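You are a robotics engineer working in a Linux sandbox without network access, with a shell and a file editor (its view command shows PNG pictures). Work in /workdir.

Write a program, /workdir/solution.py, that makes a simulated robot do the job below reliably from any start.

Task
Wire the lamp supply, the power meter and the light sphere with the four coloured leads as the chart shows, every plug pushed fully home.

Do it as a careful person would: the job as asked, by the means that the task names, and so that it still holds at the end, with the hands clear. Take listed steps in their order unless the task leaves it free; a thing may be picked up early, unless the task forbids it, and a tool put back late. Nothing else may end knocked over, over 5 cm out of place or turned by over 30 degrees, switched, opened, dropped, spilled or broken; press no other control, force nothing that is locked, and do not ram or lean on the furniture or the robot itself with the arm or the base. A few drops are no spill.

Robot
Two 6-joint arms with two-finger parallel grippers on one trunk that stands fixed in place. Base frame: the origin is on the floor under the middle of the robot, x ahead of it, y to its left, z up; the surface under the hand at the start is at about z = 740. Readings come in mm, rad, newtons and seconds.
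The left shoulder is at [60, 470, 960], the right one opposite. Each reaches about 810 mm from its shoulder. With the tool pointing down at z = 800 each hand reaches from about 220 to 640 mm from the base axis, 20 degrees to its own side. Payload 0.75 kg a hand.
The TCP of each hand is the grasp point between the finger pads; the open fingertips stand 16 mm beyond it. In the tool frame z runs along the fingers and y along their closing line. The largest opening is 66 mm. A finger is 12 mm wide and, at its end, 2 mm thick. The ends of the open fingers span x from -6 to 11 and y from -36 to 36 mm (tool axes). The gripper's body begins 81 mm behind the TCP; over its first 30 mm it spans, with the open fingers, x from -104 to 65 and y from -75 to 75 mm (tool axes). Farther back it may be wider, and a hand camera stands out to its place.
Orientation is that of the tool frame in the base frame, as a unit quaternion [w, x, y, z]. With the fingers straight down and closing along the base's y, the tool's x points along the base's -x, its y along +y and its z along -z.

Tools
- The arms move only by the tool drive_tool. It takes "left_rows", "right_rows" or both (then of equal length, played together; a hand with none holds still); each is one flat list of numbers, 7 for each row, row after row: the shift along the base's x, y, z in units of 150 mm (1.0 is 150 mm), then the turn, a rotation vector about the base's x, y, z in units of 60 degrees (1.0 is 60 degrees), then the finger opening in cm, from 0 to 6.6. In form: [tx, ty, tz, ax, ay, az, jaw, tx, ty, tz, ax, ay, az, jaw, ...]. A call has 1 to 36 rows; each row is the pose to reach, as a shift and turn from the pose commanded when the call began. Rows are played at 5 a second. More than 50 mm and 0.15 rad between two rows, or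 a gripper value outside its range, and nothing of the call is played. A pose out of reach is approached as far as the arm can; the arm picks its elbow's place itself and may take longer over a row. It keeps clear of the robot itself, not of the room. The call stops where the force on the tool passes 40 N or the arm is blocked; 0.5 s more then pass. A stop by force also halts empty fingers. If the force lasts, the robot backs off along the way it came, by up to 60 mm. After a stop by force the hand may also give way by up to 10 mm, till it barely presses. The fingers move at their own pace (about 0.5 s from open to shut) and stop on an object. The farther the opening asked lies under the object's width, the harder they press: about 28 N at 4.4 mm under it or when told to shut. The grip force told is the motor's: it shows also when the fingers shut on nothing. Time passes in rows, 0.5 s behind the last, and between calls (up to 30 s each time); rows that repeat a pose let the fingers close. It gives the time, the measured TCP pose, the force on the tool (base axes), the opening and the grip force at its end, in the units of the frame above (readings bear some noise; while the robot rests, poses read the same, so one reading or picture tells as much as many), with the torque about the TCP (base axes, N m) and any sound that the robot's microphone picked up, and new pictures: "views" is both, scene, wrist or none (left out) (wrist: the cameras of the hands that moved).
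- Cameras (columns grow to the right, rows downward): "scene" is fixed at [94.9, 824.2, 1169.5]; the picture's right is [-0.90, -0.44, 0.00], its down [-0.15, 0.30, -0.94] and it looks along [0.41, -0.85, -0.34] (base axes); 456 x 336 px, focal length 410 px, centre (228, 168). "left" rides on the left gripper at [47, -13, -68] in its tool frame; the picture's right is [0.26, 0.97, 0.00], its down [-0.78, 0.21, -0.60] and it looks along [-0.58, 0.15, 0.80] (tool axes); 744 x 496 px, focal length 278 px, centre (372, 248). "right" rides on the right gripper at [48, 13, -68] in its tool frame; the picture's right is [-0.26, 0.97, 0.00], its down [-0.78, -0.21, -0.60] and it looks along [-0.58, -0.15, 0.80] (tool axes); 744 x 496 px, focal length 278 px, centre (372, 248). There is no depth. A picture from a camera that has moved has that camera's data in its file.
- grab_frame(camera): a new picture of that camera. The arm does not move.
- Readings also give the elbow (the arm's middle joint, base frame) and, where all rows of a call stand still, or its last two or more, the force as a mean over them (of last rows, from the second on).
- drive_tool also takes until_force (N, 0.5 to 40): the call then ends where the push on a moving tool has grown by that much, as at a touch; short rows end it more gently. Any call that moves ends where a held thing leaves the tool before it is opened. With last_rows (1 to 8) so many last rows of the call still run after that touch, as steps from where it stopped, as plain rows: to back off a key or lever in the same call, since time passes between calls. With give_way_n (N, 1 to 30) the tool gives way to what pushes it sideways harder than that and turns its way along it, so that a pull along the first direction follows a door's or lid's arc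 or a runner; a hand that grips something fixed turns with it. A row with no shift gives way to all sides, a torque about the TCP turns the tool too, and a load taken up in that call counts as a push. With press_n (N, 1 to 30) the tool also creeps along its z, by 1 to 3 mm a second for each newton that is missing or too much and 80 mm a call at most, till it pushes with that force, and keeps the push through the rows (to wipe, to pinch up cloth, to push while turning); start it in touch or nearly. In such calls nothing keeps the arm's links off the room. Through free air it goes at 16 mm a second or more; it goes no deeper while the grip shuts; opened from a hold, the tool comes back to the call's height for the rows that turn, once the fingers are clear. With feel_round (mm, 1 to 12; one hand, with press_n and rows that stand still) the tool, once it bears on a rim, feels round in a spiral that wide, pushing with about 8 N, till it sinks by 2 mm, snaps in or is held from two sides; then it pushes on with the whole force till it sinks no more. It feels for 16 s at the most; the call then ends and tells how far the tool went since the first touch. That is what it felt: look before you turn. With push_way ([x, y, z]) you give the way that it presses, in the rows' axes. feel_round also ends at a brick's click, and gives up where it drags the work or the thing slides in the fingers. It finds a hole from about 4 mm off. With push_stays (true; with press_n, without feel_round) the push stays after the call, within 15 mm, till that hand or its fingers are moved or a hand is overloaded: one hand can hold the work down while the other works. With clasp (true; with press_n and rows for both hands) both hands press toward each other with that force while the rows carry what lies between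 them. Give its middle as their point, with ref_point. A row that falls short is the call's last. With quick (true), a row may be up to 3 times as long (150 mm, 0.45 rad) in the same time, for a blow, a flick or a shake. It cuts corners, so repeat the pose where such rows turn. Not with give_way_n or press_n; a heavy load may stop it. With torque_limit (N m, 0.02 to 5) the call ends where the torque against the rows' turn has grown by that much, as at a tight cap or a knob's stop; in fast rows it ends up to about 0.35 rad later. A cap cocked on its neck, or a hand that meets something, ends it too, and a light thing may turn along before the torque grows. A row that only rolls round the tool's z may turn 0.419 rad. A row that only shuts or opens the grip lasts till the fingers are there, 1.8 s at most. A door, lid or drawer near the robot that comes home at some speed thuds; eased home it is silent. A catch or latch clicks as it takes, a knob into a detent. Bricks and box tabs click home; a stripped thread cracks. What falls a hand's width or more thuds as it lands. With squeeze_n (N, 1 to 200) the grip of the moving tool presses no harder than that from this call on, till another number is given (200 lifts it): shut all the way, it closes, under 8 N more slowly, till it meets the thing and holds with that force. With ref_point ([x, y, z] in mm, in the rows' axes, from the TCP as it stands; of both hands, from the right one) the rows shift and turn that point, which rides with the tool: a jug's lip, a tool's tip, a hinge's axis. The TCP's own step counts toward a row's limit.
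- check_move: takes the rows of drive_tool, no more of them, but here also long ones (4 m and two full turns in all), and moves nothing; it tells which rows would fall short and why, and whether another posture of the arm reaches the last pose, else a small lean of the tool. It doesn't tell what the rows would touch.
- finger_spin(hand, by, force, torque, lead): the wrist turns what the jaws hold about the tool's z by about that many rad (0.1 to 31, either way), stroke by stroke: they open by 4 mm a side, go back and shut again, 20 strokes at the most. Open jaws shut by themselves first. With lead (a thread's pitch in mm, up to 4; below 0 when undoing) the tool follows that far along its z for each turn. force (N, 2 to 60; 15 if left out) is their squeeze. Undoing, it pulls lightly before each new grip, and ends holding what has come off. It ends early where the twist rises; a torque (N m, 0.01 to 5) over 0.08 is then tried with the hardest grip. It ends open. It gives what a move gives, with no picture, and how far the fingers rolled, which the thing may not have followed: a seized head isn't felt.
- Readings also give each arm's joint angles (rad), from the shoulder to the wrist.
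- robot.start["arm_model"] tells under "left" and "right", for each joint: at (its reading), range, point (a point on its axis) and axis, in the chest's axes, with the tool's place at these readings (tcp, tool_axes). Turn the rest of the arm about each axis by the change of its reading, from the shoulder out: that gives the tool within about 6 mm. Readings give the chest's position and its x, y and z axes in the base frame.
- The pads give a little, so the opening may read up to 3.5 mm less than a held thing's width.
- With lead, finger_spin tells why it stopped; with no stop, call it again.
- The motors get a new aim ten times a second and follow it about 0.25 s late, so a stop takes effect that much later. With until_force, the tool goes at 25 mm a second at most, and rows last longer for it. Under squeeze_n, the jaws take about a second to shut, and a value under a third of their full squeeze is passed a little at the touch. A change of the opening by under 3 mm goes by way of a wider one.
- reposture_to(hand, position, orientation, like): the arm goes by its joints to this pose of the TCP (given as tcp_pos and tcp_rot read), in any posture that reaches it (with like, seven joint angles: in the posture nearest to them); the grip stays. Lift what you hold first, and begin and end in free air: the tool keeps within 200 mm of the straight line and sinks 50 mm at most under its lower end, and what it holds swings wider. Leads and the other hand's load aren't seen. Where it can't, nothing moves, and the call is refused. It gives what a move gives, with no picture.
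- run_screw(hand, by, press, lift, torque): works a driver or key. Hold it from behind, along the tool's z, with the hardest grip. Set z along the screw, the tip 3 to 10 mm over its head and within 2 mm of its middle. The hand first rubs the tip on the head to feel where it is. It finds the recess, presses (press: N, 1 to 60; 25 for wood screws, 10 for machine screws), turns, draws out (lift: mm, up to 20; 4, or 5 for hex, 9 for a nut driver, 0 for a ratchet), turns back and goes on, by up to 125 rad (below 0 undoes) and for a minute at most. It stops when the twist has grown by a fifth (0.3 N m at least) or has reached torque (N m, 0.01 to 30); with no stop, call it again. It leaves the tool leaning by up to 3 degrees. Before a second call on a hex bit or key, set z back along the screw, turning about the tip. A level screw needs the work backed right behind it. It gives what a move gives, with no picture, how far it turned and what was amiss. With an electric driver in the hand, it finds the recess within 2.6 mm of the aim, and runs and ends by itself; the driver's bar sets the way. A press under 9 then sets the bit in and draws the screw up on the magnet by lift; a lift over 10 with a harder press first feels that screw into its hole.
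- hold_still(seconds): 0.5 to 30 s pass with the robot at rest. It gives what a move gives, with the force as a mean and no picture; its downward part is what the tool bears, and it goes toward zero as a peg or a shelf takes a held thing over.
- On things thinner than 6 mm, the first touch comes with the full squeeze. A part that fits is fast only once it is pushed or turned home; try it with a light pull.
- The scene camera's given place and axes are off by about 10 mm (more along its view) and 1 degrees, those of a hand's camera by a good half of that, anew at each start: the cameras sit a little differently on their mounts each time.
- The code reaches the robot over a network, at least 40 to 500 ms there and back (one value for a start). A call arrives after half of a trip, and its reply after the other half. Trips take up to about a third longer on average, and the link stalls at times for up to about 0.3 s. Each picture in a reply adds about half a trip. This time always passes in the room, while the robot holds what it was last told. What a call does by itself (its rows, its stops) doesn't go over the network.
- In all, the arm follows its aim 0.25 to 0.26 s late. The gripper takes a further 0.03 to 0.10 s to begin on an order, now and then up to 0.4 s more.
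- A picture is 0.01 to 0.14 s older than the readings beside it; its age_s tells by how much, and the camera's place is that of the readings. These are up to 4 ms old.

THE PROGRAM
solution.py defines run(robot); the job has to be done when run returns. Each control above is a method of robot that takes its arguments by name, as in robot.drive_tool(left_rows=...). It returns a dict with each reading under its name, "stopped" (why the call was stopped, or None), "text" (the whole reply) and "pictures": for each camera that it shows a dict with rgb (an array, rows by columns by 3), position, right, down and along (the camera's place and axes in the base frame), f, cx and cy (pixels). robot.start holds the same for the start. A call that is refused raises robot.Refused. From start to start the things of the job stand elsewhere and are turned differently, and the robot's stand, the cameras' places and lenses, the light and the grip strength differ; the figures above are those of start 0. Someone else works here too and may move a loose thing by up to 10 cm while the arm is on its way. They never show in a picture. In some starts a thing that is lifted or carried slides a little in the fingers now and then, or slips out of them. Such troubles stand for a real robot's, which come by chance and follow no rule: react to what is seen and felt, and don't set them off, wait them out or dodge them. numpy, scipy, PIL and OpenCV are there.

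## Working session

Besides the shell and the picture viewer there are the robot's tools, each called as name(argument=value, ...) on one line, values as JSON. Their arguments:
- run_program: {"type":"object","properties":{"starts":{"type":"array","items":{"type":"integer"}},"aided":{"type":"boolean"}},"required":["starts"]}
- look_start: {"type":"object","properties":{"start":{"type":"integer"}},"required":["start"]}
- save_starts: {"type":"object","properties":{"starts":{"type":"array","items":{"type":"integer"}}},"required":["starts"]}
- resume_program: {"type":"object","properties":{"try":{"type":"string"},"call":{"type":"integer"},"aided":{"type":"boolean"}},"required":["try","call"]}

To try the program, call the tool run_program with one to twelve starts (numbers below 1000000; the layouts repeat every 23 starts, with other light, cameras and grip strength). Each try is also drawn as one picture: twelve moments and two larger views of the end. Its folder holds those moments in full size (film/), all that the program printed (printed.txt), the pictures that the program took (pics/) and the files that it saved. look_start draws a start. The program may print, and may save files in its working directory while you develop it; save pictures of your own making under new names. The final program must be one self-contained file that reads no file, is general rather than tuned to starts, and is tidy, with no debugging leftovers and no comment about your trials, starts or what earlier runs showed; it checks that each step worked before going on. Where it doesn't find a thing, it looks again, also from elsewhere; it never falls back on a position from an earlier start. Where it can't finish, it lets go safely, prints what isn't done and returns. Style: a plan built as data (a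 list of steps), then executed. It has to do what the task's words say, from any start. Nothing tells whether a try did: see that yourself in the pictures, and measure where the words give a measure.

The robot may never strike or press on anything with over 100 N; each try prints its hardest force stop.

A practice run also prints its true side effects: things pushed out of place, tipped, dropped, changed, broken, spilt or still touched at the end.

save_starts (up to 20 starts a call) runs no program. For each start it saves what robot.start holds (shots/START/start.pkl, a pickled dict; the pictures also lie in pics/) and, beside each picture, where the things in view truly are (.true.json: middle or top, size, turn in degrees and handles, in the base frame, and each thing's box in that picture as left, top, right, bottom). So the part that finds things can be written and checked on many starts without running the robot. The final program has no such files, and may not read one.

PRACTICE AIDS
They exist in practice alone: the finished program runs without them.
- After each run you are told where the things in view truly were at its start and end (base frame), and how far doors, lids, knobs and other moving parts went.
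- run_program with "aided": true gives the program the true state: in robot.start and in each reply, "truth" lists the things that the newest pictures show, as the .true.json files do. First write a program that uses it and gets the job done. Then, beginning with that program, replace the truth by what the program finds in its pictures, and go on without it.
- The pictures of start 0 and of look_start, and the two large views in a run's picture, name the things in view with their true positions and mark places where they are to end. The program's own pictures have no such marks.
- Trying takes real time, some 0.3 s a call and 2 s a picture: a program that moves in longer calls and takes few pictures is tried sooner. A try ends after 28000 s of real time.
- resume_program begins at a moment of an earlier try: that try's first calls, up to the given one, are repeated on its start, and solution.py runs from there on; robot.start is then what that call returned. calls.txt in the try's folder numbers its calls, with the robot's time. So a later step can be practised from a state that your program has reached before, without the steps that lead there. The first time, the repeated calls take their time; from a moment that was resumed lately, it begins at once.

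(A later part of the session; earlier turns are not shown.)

View /workdir/tmp/m.png

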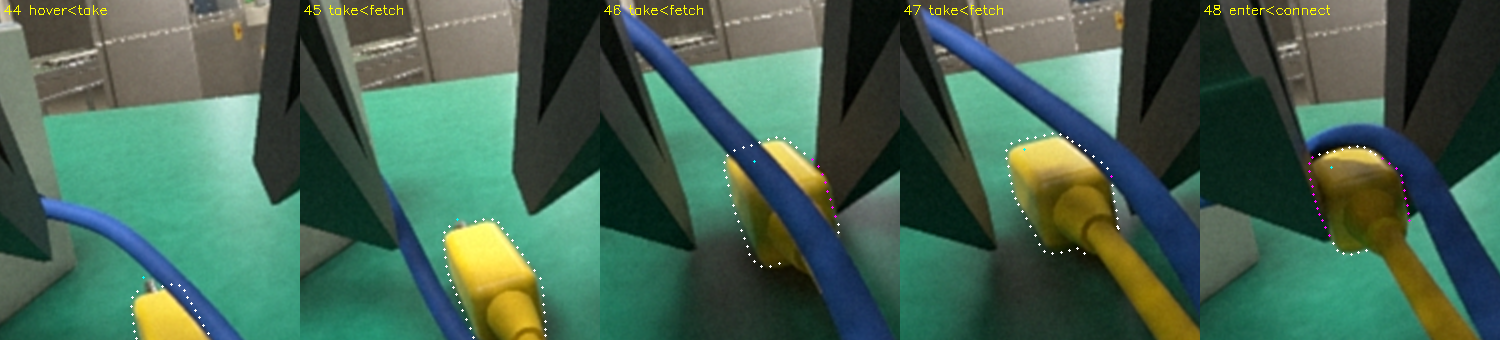

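```bash
cd /workdir && wc -l src/*.py devhead.py && cat src/a_geometry.py src/b_pictures.py
```

```text
  175 src/a_geometry.py
  354 src/b_pictures.py
  281 src/c_plugs.py
  169 src/d_arm.py
  124 src/e_planning.py
  440 src/f_job.py
   61 src/g_main.py
   77 devhead.py
 1681 total
"""Wire the lamp supply, the power meter and the light sphere with four leads.

Work is done in the bench frame (mm): the front panels lie in x = 0 and face -x, y runs to the left along the
row of sockets with 0 in the middle of the meter, and z = 0 is the table top.
"""
import functools
import itertools
from dataclasses import dataclass

import cv2
import numpy as np
from scipy.optimize import least_squares
from scipy.spatial.transform import Rotation

HANDS = ("left", "right")
TABLE_HEIGHT = 740.0

# The instruments: sockets from left to right, with their distance from the middle of the meter.
SOCKETS = ("supply L", "supply N", "meter IN L", "meter IN N", "meter OUT L", "meter OUT N", "sphere L", "sphere N")
SOCKET_Y = np.array([265.0, 215.0, 85.0, 35.0, -35.0, -85.0, -225.0, -275.0])
SOCKET_Z = 45.0
PANEL_FOOT = 2.5
RING_RADIUS = 8.0
# Their three cases, the supply's knob and the mounting lugs, each as two opposite corners of a box.
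CASES = np.array([[(0, 171, 0), (180, 309, 84)], [(0, -120, 0), (160, 120, 84)], [(0, -329, 0), (275, -171, 84)],
                  [(45, 213, 0), (120, 267, 104)], [(72, 145, 0), (104, 335, 8)], [(64, -146, 0), (96, 146, 8)],
                  [(122, -355, 0), (154, -145, 8)]], float)
SPHERE_CENTRE, SPHERE_RADIUS = np.array([142.0, -250.0, 200.0]), 104.0

# The chart: each lead and its two sockets, the left one first.
WIRING = {"red": ("supply L", "meter IN L"), "black": ("supply N", "meter IN N"),
          "yellow": ("meter OUT L", "sphere L"), "blue": ("meter OUT N", "sphere N")}
LEAD_SOCKETS = {colour: [SOCKETS.index(name) for name in names] for colour, names in WIRING.items()}
SOCKET_COLOUR = {socket: colour for colour, sockets in LEAD_SOCKETS.items() for socket in sockets}

# A plug's frame sits in the middle of its body, with x toward the pin.
BODY_HALF = np.array([16.0, 6.5, 6.5])
PIN_LENGTH = 17.0
PIN_TIP = BODY_HALF[0] + PIN_LENGTH
PIN_RADIUS = 2.0
RELIEF_END = -26.0
CABLE_RADIUS = 2.2
CABLE_LENGTH = 325.0

OPEN = 66.0
PAD_MIDDLE = (3.4, 0, 12)
FINGERS_DOWN = np.diag([-1.0, 1.0, -1.0])


class Trouble(Exception):
    """A step did not work out."""


# ---------------------------------------------------------------- geometry

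def rot(vector):
    return cv2.Rodrigues(np.asarray(vector, float))[0]


def rot_vector(matrix):
    return Rotation.from_matrix(matrix).as_rotvec()


def frame(position=(0, 0, 0), axes=np.eye(3)):
    pose = np.eye(4)
    pose[:3, :3], pose[:3, 3] = axes, position
    return pose


def nudge(six):
    """The pose made of a shift and a rotation vector."""
    return frame(six[:3], rot(six[3:]))


def inverse(pose):
    return frame(-pose[:3, 3] @ pose[:3, :3], pose[:3, :3].T)


def carry(pose, points):
    return np.asarray(points, float) @ pose[:3, :3].T + pose[:3, 3]


def difference(pose, other):
    """Shift and rotation vector that lead from pose to other, in the axes of pose."""
    step = inverse(pose) @ other
    return np.r_[step[:3, 3], rot_vector(step[:3, :3])]


def turned(yaw=0.0, pitch=0.0, roll=0.0):
    """Axes turned by yaw about z, rolled about their x and then pitched nose up (degrees)."""
    return Rotation.from_euler("ZXY", [yaw, roll, -pitch], degrees=True).as_matrix()


def heading(pose):
    return np.degrees(np.arctan2(pose[1, 0], pose[0, 0]))


def shifted(pose, shift):
    return frame(shift) @ pose


def level(pose):
    return frame(pose[:3, 3], turned(heading(pose)))


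def pitch_of(pose):
    return np.degrees(np.arcsin(pose[2, 0]))


def apart(pose, other):
    return np.linalg.norm(pose[:3, 3] - other[:3, 3])


def blend(pose, other, share):
    return pose @ nudge(difference(pose, other) * share)


def unit(vectors):
    return vectors / (np.linalg.norm(vectors, axis=-1, keepdims=True) + 1e-12)


class Chain:
    """Kinematics of one arm in the base frame, from the model that the robot tells."""
    MOVING = [0, 1, 3, 4, 5, 6]

    def __init__(self, start, hand):
        model = start["arm_model"][hand]
        chest = np.array(start["chest position"])
        self.rest = np.array(model["at"])[self.MOVING]
        self.limits = np.array(model["range"])[self.MOVING]
        self.points = np.array(model["point"])[self.MOVING] + chest
        self.axes = unit(np.array(model["axis"])[self.MOVING])
        self.tool = frame(model["tcp"] + chest, Rotation.from_matrix(np.transpose(model["tool_axes"])).as_matrix())

    def links(self, angles):
        poses = [np.eye(4)]
        for axis, point, angle in zip(self.axes, self.points, angles - self.rest):
            turn = rot(axis * angle)
            poses.append(poses[-1] @ frame(point - turn @ point, turn))
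        return poses

    def forward(self, angles):
        return self.links(angles)[-1] @ self.tool

    def jacobian(self, angles):
        links = np.array(self.links(angles))
        pose = links[-1] @ self.tool
        axes = np.einsum("nij,nj->ni", links[:-1, :3, :3], self.axes)
        points = np.einsum("nij,nj->ni", links[:-1, :3, :3], self.points) + links[:-1, :3, 3]
        return pose, np.vstack([np.cross(axes, pose[:3, 3] - points).T, axes.T])

    def sharpen(self, angles, pose):
        """The joint readings, made more exact by the tool pose that was read with them."""
        angles = np.array(angles, float)[self.MOVING]
        found, jacobian = self.jacobian(angles)
        weight = np.array([1, 1, 1, 300, 300, 300])
        miss = np.r_[pose[:3, 3] - found[:3, 3], rot_vector(pose[:3, :3] @ found[:3, :3].T)]
        rows = np.vstack([jacobian * weight[:, None], 20 * np.eye(6)])
        return angles + np.linalg.lstsq(rows, np.r_[miss * weight, np.zeros(6)], rcond=None)[0]

    def solve(self, goal, angles, margin=0.02):
        """Joint angles near the given ones that reach the goal, or None."""
        angles = np.array(angles, float)
        for _ in range(25):
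            pose, jacobian = self.jacobian(angles)
            miss = np.r_[goal[:3, 3] - pose[:3, 3], rot_vector(goal[:3, :3] @ pose[:3, :3].T)]
            step = np.linalg.lstsq(jacobian, miss, rcond=None)[0]
            size = np.abs(step).max()
            angles += step * min(1.0, 0.4 / (size + 1e-12))
            if size < 1e-4:
                inside = (angles > self.limits[:, 0] + margin) & (angles < self.limits[:, 1] - margin)
                return angles if inside.all() and np.linalg.norm(miss[:3]) < 1 else None
        return None


# ---------------------------------------------------------------- pictures

def sample(image, pixels):
    """Bilinear values of an image at (..., 2) pixel positions."""
    flat = np.asarray(pixels, np.float32).reshape(-1, 2)
    count = len(flat)
    grid = np.zeros((count // 1000 + 1, 1000, 2), np.float32)
    grid.reshape(-1, 2)[:count] = flat
    values = cv2.remap(image, grid, None, cv2.INTER_LINEAR, borderMode=cv2.BORDER_REPLICATE)
    return values.reshape((-1,) + image.shape[2:])[:count].reshape(np.shape(pixels)[:-1] + image.shape[2:])


def contrast_image(rgb, colour, exact=True):
    """An image that rises from a plug of this colour to whatever lies round it: with exact edges, or free of shade."""
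    if colour == "black":
        return 14 * (2 * np.sqrt(rgb[..., 1] + 5) - np.sqrt(rgb[..., 0] + 5))
    weights = np.float32({"red": (-1, 1, 0), "yellow": (-1, 0, 1), "blue": (0, 1, -1)}[colour])
    return rgb ** 2 / 255 @ weights if exact else 125 * (rgb @ weights) / (rgb @ np.abs(weights) + 30)


def colour_masks(rgb):
    """For each colour of lead, how much each pixel looks like it (0 to 1)."""
    red, green, blue = np.moveaxis(cv2.GaussianBlur(rgb, (0, 0), 0.6), -1, 0)

    def over(a, b, low, high):
        return np.clip(((a - b) / (a + b + 30) - low) / (high - low), 0, 1)

    masks = {"yellow": over(np.minimum(red, green), blue, 0.06, 0.16) * over(2 * green, red + blue, 0.0, 0.03),
             "blue": over(blue, np.maximum(red, green), 0.02, 0.10) * over(blue, red, 0.08, 0.16)}
    masks["red"] = over(red, green, 0.06, 0.16) * (1 - masks["yellow"])
    level = cv2.GaussianBlur(contrast_image(rgb, "black"), (0, 0), 0.7)
    around = cv2.blur(cv2.morphologyEx(cv2.blur(level, (5, 5)), cv2.MORPH_CLOSE, np.ones((61, 61))), (9, 9))
    darker = 1 - level / np.maximum(around, 150) + 0.12 * (1 - over(green, red, 0.03, 0.12))
    coloured = cv2.dilate(sum(masks.values()), np.ones((3, 3)))
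    masks["black"] = np.clip((darker - 0.2) / 0.14, 0, 1) * np.clip(1 - 2 * coloured, 0, 1)
    return masks


def finger_solids(opening):
    """Convex pieces that cover both fingers, in the tool frame."""
    sections = [(16, -1.5, 8.3, 0, 2), (-24, -16, 16.8, 4, 19.5), (-36, -20, 21, 5, 33), (-60, -26, 24, 6, 36),
                (-90, -26, 26, 3, 40)]
    rings = [[(x, y + opening / 2, z) for x in (front, back) for y in (inner, outer)]
             for z, front, back, inner, outer in sections]
    return [np.array(a + b) * [1, side, 1] for a, b in zip(rings, rings[1:]) for side in (1, -1)]


class View:
    """A picture of a hand camera, with the arm's joint angles and the camera's pose in the bench frame."""

    def __init__(self, picture, angles, opening):
        self.rgb = np.asarray(picture["rgb"], np.float32)
        self.focal = picture["f"]
        self.centre = np.array([picture["cx"], picture["cy"]]) - 0.5
        self.angles, self.opening = angles, opening
        self.tool = self.camera = self.clear = None

    def settle(self, tool, mount):
        """Set the camera's pose, and mark as clear what the fingers do not cover."""
        self.tool, self.camera = tool, tool @ mount
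        covered = np.zeros(self.rgb.shape[:2], np.uint8)
        for solid in finger_solids(self.opening):
            self.paint(covered, carry(tool, solid))
        covered[[0, -1]] = covered[:, [0, -1]] = 1
        self.clear = 1 - cv2.dilate(covered, np.ones((3, 3))).astype(np.float32)

    def masks(self):
        return colour_masks(self.rgb)

    @property
    def eye(self):
        return self.camera[:3, 3]

    def project(self, points):
        local = (np.asarray(points, float) - self.eye) @ self.camera[:3, :3]
        return local[..., :2] / np.maximum(local[..., 2:], 2.0) * self.focal + self.centre

    def rays(self, pixels):
        flat = (np.asarray(pixels, float) - self.centre) / self.focal
        return np.concatenate([flat, np.ones_like(flat[..., :1])], -1) @ self.camera[:3, :3].T

    def hit(self, pixels, axis, level):
        """Where the rays through these pixels meet the plane on which that coordinate has this level."""
        rays = self.rays(pixels)
        return self.eye + rays * ((level - self.eye[axis]) / rays[..., axis])[..., None]

    def sees(self, pixels):
        return sample(self.clear, pixels) > 0.99

    def paint(self, mask, points):
        outline = cv2.convexHull(np.round(self.project(points) * 8).astype(np.int32))
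        cv2.fillConvexPoly(mask, outline, 1, shift=3)


def find_edges(image, pixels, normals, reach, step=0.25):
    """Along each normal, the offset of the steepest rise of the image, and the values before and after it."""
    offsets = np.arange(-reach - 2.5, reach + 2.6, step)
    profile = sample(image, pixels[:, None] + normals[:, None] * offsets[:, None])
    profile = cv2.GaussianBlur(profile, (13, 1), 0.5 / step)
    near, far = round(1 / step), round(2.5 / step)
    inner = np.arange(far, len(offsets) - far)
    best = inner[(profile[:, inner + near] - profile[:, inner - near]).argmax(1)]
    rows = np.arange(len(pixels))
    return offsets[best], profile[rows, best - far], profile[rows, best + far]


def fit_mount(views, told):
    """The camera's pose on the hand, from the outline of the open fingers."""
    half = np.mean([view.opening for view in views]) / 2
    focal, centre = views[0].focal, views[0].centre
    image = np.mean([view.rgb[..., 1] for view in views], 0)
    lines = np.array([[(-1.5, 0, 16), (-16, 4, -24)], [(-1.5, 0, 16), (8.3, 0, 16.1)],
                      [(8.3, 1.9, 16.1), (14.3, 15.1, -14)]]) + [0, half, 0]
    lines = np.concatenate([lines, lines * [1, -1, 1]])
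    share = np.linspace(0.12, 0.88, 12)[:, None]
    points = np.concatenate([a + share * (b - a) for a, b in lines])
    along = np.repeat(lines[:, 1] - lines[:, 0], len(share), 0)
    inside = np.sign(points[:, 1:2]) * [0, half + 2, 0] + [3, 0, 0]

    def mount(error):
        return frame(told[:3, 3] + error[:3], rot(error[3:]) @ told[:3, :3])

    def project(error, where):
        local = carry(inverse(mount(error)), where)
        return local[..., :2] / local[..., 2:] * focal + centre

    def outline(error):
        pixels = project(error, points)
        normals = unit(project(error, points + 0.01 * along) - pixels)[:, ::-1] * [1, -1]
        return pixels, normals * np.sign(((pixels - project(error, inside)) * normals).sum(1, keepdims=True))

    error = np.zeros(6)
    normals = outline(error)[1]
    shifts = np.array(list(itertools.product(range(-18, 19, 2), range(-14, 15, 2), range(-22, 23, 2))), float)
    trials, flattened = project(error, points - shifts[:, None]), np.clip(image, 50, 110)
    contrast = sum(sample(flattened, trials + k * normals) - sample(flattened, trials - k * normals) for k in (3, 8))
    error[:3] = shifts[contrast.mean(1).argmax()]
    for reach in (10, 5, 3):
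        pixels, normals = outline(error)
        offset, before, after = find_edges(image, pixels, normals, reach)
        edge, good = pixels + normals * offset[:, None], after - before > 15
        error = least_squares(lambda e: np.r_[((project(e, points) - edge) * normals).sum(1) * good,
                                              e / [8, 8, 8, 0.004, 0.004, 0.004]],
                              error, loss="soft_l1", x_scale="jac").x
    return mount(error)


# ---------------------------------------------------------------- sockets

SPOKES = np.array([(0, np.cos(turn), np.sin(turn)) for turn in np.linspace(0, 2 * np.pi, 48, endpoint=False)])


@dataclass
class Ring:
    pixel: np.ndarray
    point: np.ndarray
    red: bool
    share: float


def fit_ring(view, guess, reach=2.5, hidden=None, roundness=0.35):
    """The socket ring near a guessed point; its distance follows from its size. None if there is no ring."""
    centre, radius = np.array(guess, float), RING_RADIUS
    green = view.rgb[..., 1] ** 2
    for span in (reach, 1.2):
        pixels = view.project(centre + radius * SPOKES)
        outward = view.project(centre + (radius + 1) * SPOKES) - pixels
        scale = np.linalg.norm(outward, axis=1).mean()
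        if not 0.3 < scale < 8:
            return None
        offset, before, after = find_edges(green, pixels, unit(outward), max(span * scale, 1.5))
        edge = pixels + unit(outward) * offset[:, None]
        good = view.sees(edge) & (before < 0.56 * after)
        if hidden is not None:
            good &= sample(hidden, edge) == 0
        rim = view.hit(edge, 0, centre[0])[:, 1:]
        for tolerance in (2.0, 1.0, 0.5, 0.3, 0.3):
            if good.sum() < 12:
                return None
            miss = np.linalg.norm(rim - centre[1:], axis=1) - radius
            weight = good / (1 + (miss / tolerance) ** 2)
            rows = np.vstack([np.c_[unit(rim - centre[1:]), np.ones(len(rim))] * weight[:, None], [0, 0, 0.5]])
            step = np.linalg.lstsq(rows, np.r_[miss * weight, 0.5 * (RING_RADIUS - radius)], rcond=None)[0]
            centre[1:] += step[:2]
            radius += step[2]
        if not 4 < radius < 14:
            return None
    good &= np.abs(miss) < max(roundness, 0.6 / scale)
    if good.sum() < 12:
        return None
    face = np.median(sample(view.rgb, view.project(centre + 0.6 * radius * SPOKES[good])), 0)
    around = np.median(sample(view.rgb, view.project(centre + 1.3 * radius * SPOKES[good])), 0)
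    if face[1] > 0.7 * around[1]:
        return None
    tint = face / (around + 1)
    return Ring(view.project(centre), view.eye + (centre - view.eye) * RING_RADIUS / radius,
                tint[0] > 1.6 * tint[1] and tint[0] > 0.5, good.mean())


def find_rings(view):
    """All whole socket rings in a picture."""
    green = view.rgb[..., 1].astype(np.uint8)
    background = cv2.morphologyEx(cv2.blur(green, (3, 3)), cv2.MORPH_CLOSE, np.ones((61, 61)))
    rings = []
    for level in (0.55, 0.7):
        dark = (green < level * background).astype(np.uint8)
        for outline in cv2.findContours(dark, cv2.RETR_LIST, cv2.CHAIN_APPROX_NONE)[0]:
            area = -cv2.contourArea(outline, True)
            if not 40 < area < 4000 or area < 0.88 * cv2.contourArea(cv2.convexHull(outline)):
                continue
            pixel = outline[:, 0].mean(0)
            if view.rays(pixel)[0] < 0.3 or any(np.linalg.norm(pixel - ring.pixel) < 4 for ring in rings):
                continue
            shape = view.hit(outline[:, 0], 0, view.eye[0] + 100) - view.eye
            size = np.sqrt(cv2.contourArea(shape[:, 1:].astype(np.float32)) * (1 + len(outline) / 2 / area) / np.pi)
            ring = fit_ring(view, view.eye + shape.mean(0) * RING_RADIUS / size, roundness=1.0)
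            if ring and ring.share > 0.8:
                distance = np.linalg.norm(ring.point - view.eye)
                hole = sample(view.rgb, ring.pixel)[1] < 0.7 * sample(background, ring.pixel)
                if hole and abs(ring.point[2] - SOCKET_Z) < 20 + 0.12 * distance:
                    rings.append(ring)
    return rings


def row_misfit(view, rings, indices):
    """How badly these rings fit these sockets of a straight row that may stand anywhere."""
    rows, wanted = [], []
    for ring, index in zip(rings, indices):
        ray = ring.point - view.eye
        along = np.outer(unit(ray), unit(ray))
        weight = ((np.eye(3) - along) / 0.001 + along / 0.08) / np.linalg.norm(ray)
        rows.append(np.hstack([weight, weight * SOCKET_Y[index]]))
        wanted.append(weight @ ray)
    line, misfit = np.linalg.lstsq(np.vstack(rows), np.concatenate(wanted), rcond=None)[:2]
    return misfit.sum() + ((np.linalg.norm(line[3:]) - 1) / 0.06) ** 2


def name_rings(view, rings):
    """Tell the sockets by their spacing alone: {socket index: ring}, empty if that is not clear."""
    rings = sorted(rings, key=lambda ring: -np.arctan2(*(ring.point - view.eye)[1::-1]))
    for count in range(min(len(rings), len(SOCKETS)), 3, -1):
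        readings = [(row_misfit(view, some, indices), dict(zip(indices, some)))
                    for some in itertools.combinations(rings, count)
                    for indices in itertools.combinations(range(len(SOCKETS)), count)
                    if all(ring.red == (index % 2 == 0) for ring, index in zip(some, indices))]
        readings = sorted(readings, key=lambda reading: reading[0]) + [(np.inf, {})] * 2
        if readings[0][0] < 5 * count and readings[1][0] > readings[0][0] + 8:
            return readings[0][1]
    return {}


def socket_point(index):
    return np.array([0.0, SOCKET_Y[index], SOCKET_Z])


def match_rings(view, rings, within):
    """Tell the sockets by where they are expected: {socket index: ring}."""
    found = {}
    for ring in rings:
        places = np.array([socket_point(k) for k in range(len(SOCKETS))]) - view.eye
        misses = np.linalg.norm(np.cross(places, unit(view.rays(ring.pixel))), axis=1)
        index = min(range(0 if ring.red else 1, len(SOCKETS), 2), key=lambda k: misses[k])
        size = np.linalg.norm(ring.point - view.eye) / np.linalg.norm(places[index])
        if misses[index] < within and abs(size - 1) < 0.2:
            found[index] = ring
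    return found


def greenness(rgb):
    return (rgb[..., 1] - rgb[..., 0]) / (rgb[..., 1] + rgb[..., 0] + 20)


def find_panel_foot(view, indices):
    """Pixels of the line in which the panels meet the table, under the given sockets."""
    points = np.array([[0, SOCKET_Y[k] + aside, PANEL_FOOT] for k in indices for aside in (-16, -6, 6, 16)], float)
    pixels = view.project(points)
    down = view.project(points - [0, 0, 1]) - pixels
    offset, before, after = find_edges(-view.rgb[..., 0], pixels, unit(down), 4 * np.linalg.norm(down, axis=1).mean())
    edge = pixels + unit(down) * offset[:, None]
    above, below = edge - 3 * unit(down), edge + 3 * unit(down)
    good = view.sees(above) & view.sees(below)
    return edge[good & (greenness(sample(view.rgb, below)) > greenness(sample(view.rgb, above)) + 0.15)]


class Calibration:
    """What turns one arm's joint readings into true poses in the bench frame.

    Its values: the base in the bench frame (x, y, z, yaw), five joint offsets and the hand's own small offset.
    """
    SPREAD = np.array([300, 300, 10, 0.3, 0.008, 0.008, 0.05, 0.03, 0.04, 1.5, 1.5, 1.5, 0.004, 0.004, 0.004])
    PLAY = np.array([0.002, 0.0012, 0.0012, 0.0012, 0.0015, 0.0015])

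    def __init__(self, chain, mount):
        self.chain, self.mount = chain, mount
        self.restart()

    def restart(self, base=None):
        """Forget all sightings. Without a better guess the bench is taken to stand half a metre ahead."""
        self.prior = np.r_[(-500.0, 0.0) if base is None else base, -TABLE_HEIGHT, np.zeros(12)]
        self.values = self.prior.copy()
        self.sightings = []

    def base(self, values=None):
        values = self.values if values is None else values
        return frame(values[:3], rot([0, 0, values[3]]))

    def tool(self, angles, values=None):
        values = self.values if values is None else values
        return self.base(values) @ self.chain.forward(angles + np.r_[0, values[4:9]]) @ nudge(values[9:])

    def angles(self, tool, near, margin=0.02):
        """The joint readings at which the tool truly has this pose, or None if it is out of reach."""
        offsets = np.r_[0, self.values[4:9]]
        found = self.chain.solve(inverse(self.base()) @ tool @ inverse(nudge(self.values[9:])), near + offsets, margin)
        return None if found is None else found - offsets

    def place(self, view):
        view.settle(self.tool(view.angles), self.mount)

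    def misses(self, sighting, values, play=0.0):
        view, rings, foot = sighting
        view.camera = self.tool(view.angles + play, values) @ self.mount
        points = np.array([socket_point(k) for k in rings])
        across = view.project(points) - [pixel for pixel, _ in rings.values()]
        size = np.linalg.norm(points - view.eye, axis=1) / [distance for _, distance in rings.values()] - 1
        off_line = unit(view.rays(foot)) @ unit(np.cross(view.eye - [0, 0, PANEL_FOOT], [0, 1, 0])) * view.focal
        return np.r_[across.ravel() / 0.3, size / 0.12, off_line / 0.8]

    def add(self, view, rings):
        rings = {k: (ring.pixel, np.linalg.norm(ring.point - view.eye)) for k, ring in rings.items()}
        self.sightings.append((view, rings, np.zeros((0, 2))))
        self.refit()
        self.sightings[-1] = (view, rings, find_panel_foot(view, rings))
        return self.refit()

    def refit(self):
        """Fit all sightings, allowing for some play of the joints in each. Gives the misfit that remains."""
        whiteners = []
        for sighting in self.sightings:
            rest = self.misses(sighting, self.values)
            play = np.array([self.misses(sighting, self.values, step) - rest for step in np.diag(self.PLAY)])
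            variance, ways = np.linalg.eigh(np.eye(len(rest)) + play.T @ play)
            whiteners.append(ways / np.sqrt(variance) @ ways.T)

        def residuals(values):
            return np.concatenate([w @ self.misses(s, values) for w, s in zip(whiteners, self.sightings)]
                                  + [(values - self.prior) / self.SPREAD])

        fit = least_squares(residuals, self.values, x_scale="jac", loss="soft_l1", f_scale=2.0, ftol=1e-4, max_nfev=30)
        self.values = fit.x
        return np.sqrt(np.mean(residuals(fit.x) ** 2))
```

```bash
cd /workdir && cat src/c_plugs.py
```

```text
# ---------------------------------------------------------------- plugs

def rod(*stations):
    """Points round the x axis, at (x, radius) stations."""
    turn = np.linspace(0, 2 * np.pi, 16, endpoint=False)
    return np.array([(x, radius * np.cos(a), radius * np.sin(a)) for x, radius in stations for a in turn])


BEVEL = 2.2
BODY = np.array([np.multiply(side, BODY_HALF - BEVEL + BEVEL * unit(np.array(way, float)))
                 for side in itertools.product((1, -1), repeat=3)
                 for way in itertools.product((0, 1), repeat=3) if any(way)])
RELIEF = rod((-BODY_HALF[0], 4.5), (RELIEF_END, 3.0))
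PIN = rod((BODY_HALF[0], PIN_RADIUS), (PIN_TIP - 1.5, PIN_RADIUS), (PIN_TIP, 1.0))
CABLE_STUB = rod((RELIEF_END, CABLE_RADIUS), (RELIEF_END - 12, CABLE_RADIUS + 1))


def plug_in(socket, depth, roll=0.0):
    """The pose of a plug whose pin is this deep in a socket (below 0: in front of it)."""
    return frame(socket_point(socket) + [depth - PIN_TIP, 0, 0], turned(0, 0, roll))


def hull_of(view, pose, solid):
    pixels = view.project(carry(pose, solid))
    order = cv2.convexHull(pixels.astype(np.float32), returnPoints=False)[:, 0]
    sides = np.roll(pixels[order], -1, 0) - pixels[order]
    return solid[order], pixels[order], sides


def plug_outline(view, pose, counts=(44, 20)):
    """Points of a plug that make its outline in this view (plug frame), and the outward normals there (pixels)."""
    hulls = [hull_of(view, pose, solid) for solid in (BODY, RELIEF, PIN, CABLE_STUB)]
    outline = []
    for part, count in enumerate(counts):
        corners, _, sides = hulls[part]
        ends = np.r_[0, np.cumsum(np.linalg.norm(sides, axis=1))]
        at = np.interp((np.arange(count) + 0.5) / count * ends[-1], ends, np.arange(len(ends)))
        side, share = at.astype(int) % len(corners), (at % 1)[:, None]
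        points = corners[side] * (1 - share) + np.roll(corners, -1, 0)[side] * share
        normals = unit(sides[side])[:, ::-1] * [1, -1]
        beside = view.project(carry(pose, points)) + normals
        free = np.ones(count, bool)
        for other, (_, pixels, edges) in enumerate(hulls):
            if other != part:
                free &= ((beside[:, None] - pixels) * unit(edges)[:, ::-1] * [1, -1]).sum(2).max(1) > 0.7
        outline.append((points[free], normals[free]))
    return [np.concatenate(column) for column in zip(*outline)]


class PlugSearch:
    """Lays the shape of a plug of one colour on a picture."""

    def __init__(self, view, colour, sight, unknown, exact):
        self.view, self.mask = view, view.masks[colour]
        self.contrast = contrast_image(view.rgb, colour, exact)
        self.bleed = 0.35 if exact else {"black": 0.35, "blue": 0.5, "red": 0.65, "yellow": 0.9}[colour]
        self.other_leads = np.max([mask for other, mask in view.masks.items() if other != colour], 0)
        self.evidence = np.maximum(self.mask * sight, unknown * np.maximum(1 - sight, self.other_leads))

    def outline(self, pose):
        points, normals = plug_outline(self.view, pose)
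        scale = self.view.focal / np.linalg.norm(pose[:3, 3] - self.view.eye)
        return points, self.view.project(carry(pose, points)), normals, scale

    def in_sight(self, pixels, normals):
        """Which points of an outline are hidden neither by a finger nor by another lead."""
        return (self.view.sees(pixels + 2 * normals) & self.view.sees(pixels - normals)
                & (sample(self.other_leads, pixels - 2 * normals) < 0.5))

    def colour_at(self, points):
        return sample(self.evidence, self.view.project(points))

    def filled(self, pose):
        """How much a plug's back shows its colour."""
        return self.colour_at(carry(pose, [(x, y, 3) for x in range(-24, 13, 3) for y in (-2, 2)])).mean()

    def colour_match(self, pose):
        """The share of the outline in sight that has the colour inside and not outside, and the share in sight."""
        _, pixels, normals, scale = self.outline(pose)
        gap = max(2.2, 1.5 * scale) * normals
        seen = self.in_sight(pixels, gap / 2)
        fits = sample(self.mask, pixels - gap) - sample(self.mask, pixels + gap) > 0.35
        return (fits & seen).sum() / max(seen.sum(), 1), seen.mean()

    def edge_match(self, pose):
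        """The share of the outline in sight that lies on an edge of the picture."""
        _, pixels, normals, _ = self.outline(pose)
        offset, before, after = find_edges(self.contrast, pixels, normals, 3)
        seen = self.in_sight(pixels, normals)
        return (seen & (np.abs(offset + self.bleed) < 1.2) & (after - before > 10)).sum() / max(seen.sum(), 12)

    def slide(self, pose, steps):
        """Of the given small steps from a pose, the one that best lays the outline round the colour."""
        points, _, normals, scale = self.outline(pose)
        pixels = self.view.project(np.einsum("nij,kj->nki", pose[:3] @ steps, np.c_[points, np.ones(len(points))]))
        gaps = [gap * max(1.2, scale) * normals for gap in (1, 2.2)]
        contrast = sum(sample(self.evidence, pixels - gap) - sample(self.evidence, pixels + gap) for gap in gaps)
        return pose @ steps[contrast.mean(1).argmax()]

    def fit(self, pose, spread):
        """Lay the outline on the picture's edges. The spread is how far the plug may leave the given pose."""
        error = np.zeros(6)
        for reach in (2.0, 1.2, 1.0):
            points, pixels, normals, scale = self.outline(pose @ nudge(error))
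            offset, before, after = find_edges(self.contrast, pixels, normals, max(reach * scale, 1.5))
            good = self.in_sight(pixels + normals * offset[:, None], normals) & (after - before > 10)
            weight = good / 0.7 / np.sqrt(1 + (offset / max(0.4 * reach * scale, 0.7)) ** 4)
            slopes = [((self.view.project(carry(pose @ nudge(error + step), points)) - pixels) * normals).sum(1) / 1e-4
                      for step in np.eye(6) * 1e-4]
            rows = np.vstack([np.diag(1 / np.array(spread)), np.transpose(slopes) * weight[:, None]])
            error += np.linalg.lstsq(rows, np.r_[-error / spread, (offset + self.bleed) * weight], rcond=None)[0]
        return pose @ nudge(error)


class LooseSearch(PlugSearch):
    """Finds plugs that lie on the table or across another lead."""
    # How a plug may rest: the height of its middle, and its pitch.
    RESTS = [(6.5, 0), (9, -8), (10, 10), (12, -14), (14, 0), (15, 20), (18, -26), (21, 0), (21, 32)]
    STEPS = np.array([frame((x, y, 0), turned(yaw)) for x in range(-14, 15, 2) for y in range(-4, 5)
                      for yaw in range(-12, 13, 4)])
    SPREAD = (6, 6, 1.0, 0.15, 0.04, 0.3)
    TRIALS = np.array([frame(axes=turned(yaw)) @ frame((x, y, 0)) for yaw in range(0, 360, 10)
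                       for x in range(-12, 13, 3) for y in (-4, -2, 0, 2, 4)])
    INSIDE = [*itertools.product((-13, -6, 0, 6, 10, 13), (-4.5, 4.5)), *itertools.product(range(-45, -17, 4), [0])]
    OUTSIDE = [*itertools.product(range(-12, 13, 8), (-11, 11)), *itertools.product((19, 23), (-5, 5)),
               *itertools.product((-20, -25), (-8, 8)), *itertools.product((36, 40, 44), [0])]

    def __init__(self, view, colour, sight):
        super().__init__(view, colour, sight, unknown=0.3, exact=False)

    def locate(self, guess):
        """The pose of the plug near a guess. Only from nearby can it be told how the plug rests."""
        starts = [guess]
        if np.linalg.norm(guess[:3, 3] - self.view.eye) < 190:
            middle = self.view.project(guess[:3, 3])
            starts += [frame(self.view.hit(middle, 2, height), turned(heading(guess), pitch) @ turned(roll=roll))
                       for roll in (0, -30, 30) for height, pitch in self.RESTS]
        best = (-np.inf, guess)
        for start in starts:
            pose = self.fit(self.slide(start, self.STEPS), self.SPREAD)
            match, seen = self.colour_match(pose)
            raised = max(0, abs(pose[2, 3] - BODY_HALF[2]) - 1.5) + max(0, abs(pitch_of(pose)) - 3) / 3
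            score = (match + self.edge_match(pose)) / 2 - 0.3 * (1 - seen) - min(raised / 40, 0.08)
            best = max(best, (score, pose), key=lambda entry: entry[0])
            if best[0] > 0.9:
                break
        return best[1]

    def track(self, guess):
        """The pose of a plug that is still about where it was, or None."""
        pose = self.locate(guess)
        match, seen = self.colour_match(pose)
        return pose if match + self.edge_match(pose) > 1.25 and seen > 0.4 else None

    def cable_share(self, pose, side):
        """How much cable leaves the plug's rear (side -1) or lies before its pin (side 1)."""
        fan = [[(side * x, slope * (x - 27), 0) for x in range(36, 52, 3)] for slope in np.linspace(-0.5, 0.5, 11)]
        return self.colour_at(carry(level(pose), fan)).mean(1).max()

    def thick_spots(self):
        """Places on the table where the colour is wider than a cable."""
        across = np.arange(-400.0, 400) + self.view.eye[1]
        grid = np.stack(np.meshgrid(np.arange(-380.0, 120), across, [BODY_HALF[2]], indexing="ij"), -1)[:, :, 0]
        flat = (self.colour_at(grid) > 0.5).astype(np.uint8)
        depth = cv2.GaussianBlur(cv2.distanceTransform(flat, cv2.DIST_L2, 5), (0, 0), 2.5)
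        peaks = (depth == cv2.dilate(depth, np.ones((15, 15)))) & (depth > 3.8) & (depth < 18)
        return [spot for spot in grid[peaks] if unit(self.view.eye - spot)[2] > 0.35 and abs(spot[1]) < 600]

    def find_all(self):
        """[(trust, pose)] of the plugs in the picture, no two of them in one place."""
        inside, outside = (np.einsum("nij,kj->nki", self.TRIALS[:, :3], [(x, y, 0, 1) for x, y in points])
                           for points in (self.INSIDE, self.OUTSIDE))
        found, kept = [], []
        for spot in self.thick_spots():
            around = np.minimum(*(self.colour_at(spot + outside + [0, 0, z]) for z in (-5, 5)))
            scores = self.colour_at(spot + inside).mean(1) - around.mean(1)
            backward = self.TRIALS[:, :3, 0] @ self.TRIALS[scores.argmax(), :3, 0] < 0
            for best in (scores.argmax(), (scores * backward).argmax()):
                if scores[best] > max(0.55, scores.max() - 0.2):
                    pose = self.locate(shifted(self.TRIALS[best], spot))
                    found.append((self.trust(pose), pose))
        for trust, pose in sorted(found, key=lambda entry: -entry[0]):
            if trust and all(np.linalg.norm(difference(other, pose)[:3] * [0.5, 1.2, 0.5]) > 14 for _, other in kept):
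                kept.append((trust, pose))
        return kept

    def trust(self, pose):
        match, seen = self.colour_match(pose)
        tail = self.cable_share(pose, -1) - self.cable_share(pose, 1)
        whole = seen > 0.7 and self.view.sees(self.view.project(carry(pose, np.r_[BODY, CABLE_STUB]))).all()
        return match * (0.8 + 0.2 * tail) * (1 if whole and tail > 0 else 0.6) * (match > 0.55 and seen > 0.55)


def table_in_sight(view, boxes):
    """1 where neither a finger nor one of the boxes hides the table."""
    covered = np.zeros(view.clear.shape, np.uint8)
    for low, high in boxes:
        corners = np.array(list(itertools.product(*np.linspace(low, high, 6).T)))
        corners = corners[(corners - view.eye) @ view.camera[:3, 2] > 10]
        if len(corners):
            view.paint(covered, corners)
    return view.clear * (1 - covered)


HELD_SPREAD = (2, 0.6, 2, 0.02, 0.05, 0.02)
HELD_STEPS = np.array([frame((x, 0, z), turned(0, pitch)) for x in range(-12, 13, 2) for z in range(-6, 7)
                       for pitch in range(-30, 31, 5)])
SEATED_SPREAD = (3, 2, 1, 0.2, 0.02, 0.02)
SEATED_STEPS = np.array([frame((x, y, 0)) for x in range(-14, 4) for y in range(-3, 4)])


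def find_held_plug(view, colour, expected):
    """The pose of the plug between the fingers, also if it has slid; None if it is not there."""
    search = PlugSearch(view, colour, view.clear, unknown=0.5, exact=True)
    squared = view.tool @ between_pads(inverse(view.tool) @ expected)
    roll = np.interp(view.opening, (12.6, 13.5, 14.6, 15.3, 15.7), (0, 10, 20, 30, 42))
    starts = [squared @ frame(axes=turned(roll=angle)) for angle in {roll, -roll}]
    poses = [search.fit(pose, HELD_SPREAD) for pose in [expected] + [search.slide(s, HELD_STEPS) for s in starts]]
    best = max(poses, key=lambda pose: search.edge_match(pose) + 0.1 * (pose is poses[0]))
    return best if search.edge_match(best) > 0.5 and search.filled(best) > 0.55 else None


def find_seated_plug(view, colour, socket):
    """The pose of the plug of this colour in a socket; None if there is none."""
    search = PlugSearch(view, colour, view.clear, unknown=0.5, exact=True)
    pose = max((search.fit(search.slide(plug_in(socket, PIN_LENGTH, roll), SEATED_STEPS), SEATED_SPREAD)
                for roll in (-30, 0, 30)), key=search.edge_match)
    sure = search.edge_match(pose) > 0.6 and search.filled(pose) > 0.6
    return pose if sure and 4 < pin_tip(pose)[0] < PIN_LENGTH + 2.5 else None


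def pin_tip(plug):
    return carry(plug, (PIN_TIP, 0, 0))


def resting(plug):
    """A loose plug's pose without its roll, and without the scatter of the fit if it lies flat."""
    if plug[2, 3] > BODY_HALF[2] + 3 or abs(pitch_of(plug)) > 6:
        return frame(plug[:3, 3], turned(heading(plug), pitch_of(plug)))
    return shifted(level(plug), (0, 0, 0.6 * (BODY_HALF[2] - plug[2, 3])))


def between_pads(held):
    """A plug's pose in the tool frame, once the closing pads have centred and squared it."""
    along, across = unit(held[:3, 0] * [1, 0, 1]), np.array([0, -np.sign(held[0, 0]), 0])
    return frame(held[:3, 3] * [1, 0, 1], np.transpose([along, across, np.cross(along, across)]))


def plug_cover(view, plug):
    """1 where a plug covers the picture."""
    cover = np.zeros(view.clear.shape, np.uint8)
    for solid in (BODY, RELIEF, PIN):
        view.paint(cover, carry(plug, solid))
    return cv2.dilate(cover, np.ones((5, 5)))


def free_spot(view, colour, plug):
    """Where along a lying plug's body the fingertips meet the least of other leads."""
    leads = (sum(view.masks.values()) - view.masks[colour] * plug_cover(view, plug)) * view.clear
    tips = np.array(list(itertools.product(range(-8, 9, 2), range(-14, 15, 2), (-3, 5))), float)
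    return min(np.arange(-9.0, 4), key=lambda along: abs(along + 3) / 300
               + sample(leads, view.project(carry(resting(plug), tips + [along, 0, 0]))).mean())


def best_peek(view, held, tool, hole):
    """The small step aside from a pose that lets the camera best see a socket past the fingers and the held plug."""
    free = view.clear * (1 - plug_cover(view, view.tool @ held))

    def shown(aside):
        ring = carry(view.tool @ inverse(shifted(tool, aside)), hole + (RING_RADIUS + 2) * SPOKES)
        return sample(free, view.project(ring)).mean() - np.linalg.norm(aside) / 50

    return np.array(max(itertools.product([0], range(-16, 17, 2), range(-16, 1, 2)), key=shown), float)


def find_hole(view, expected, plug, reach):
    """The middle of the socket in front of a held plug; the expected place if too little of its ring shows."""
    ring = fit_ring(view, expected, reach, plug_cover(view, plug))
    return view.hit(ring.pixel, 0, 0.0) if ring and ring.share > 0.35 else expected
```

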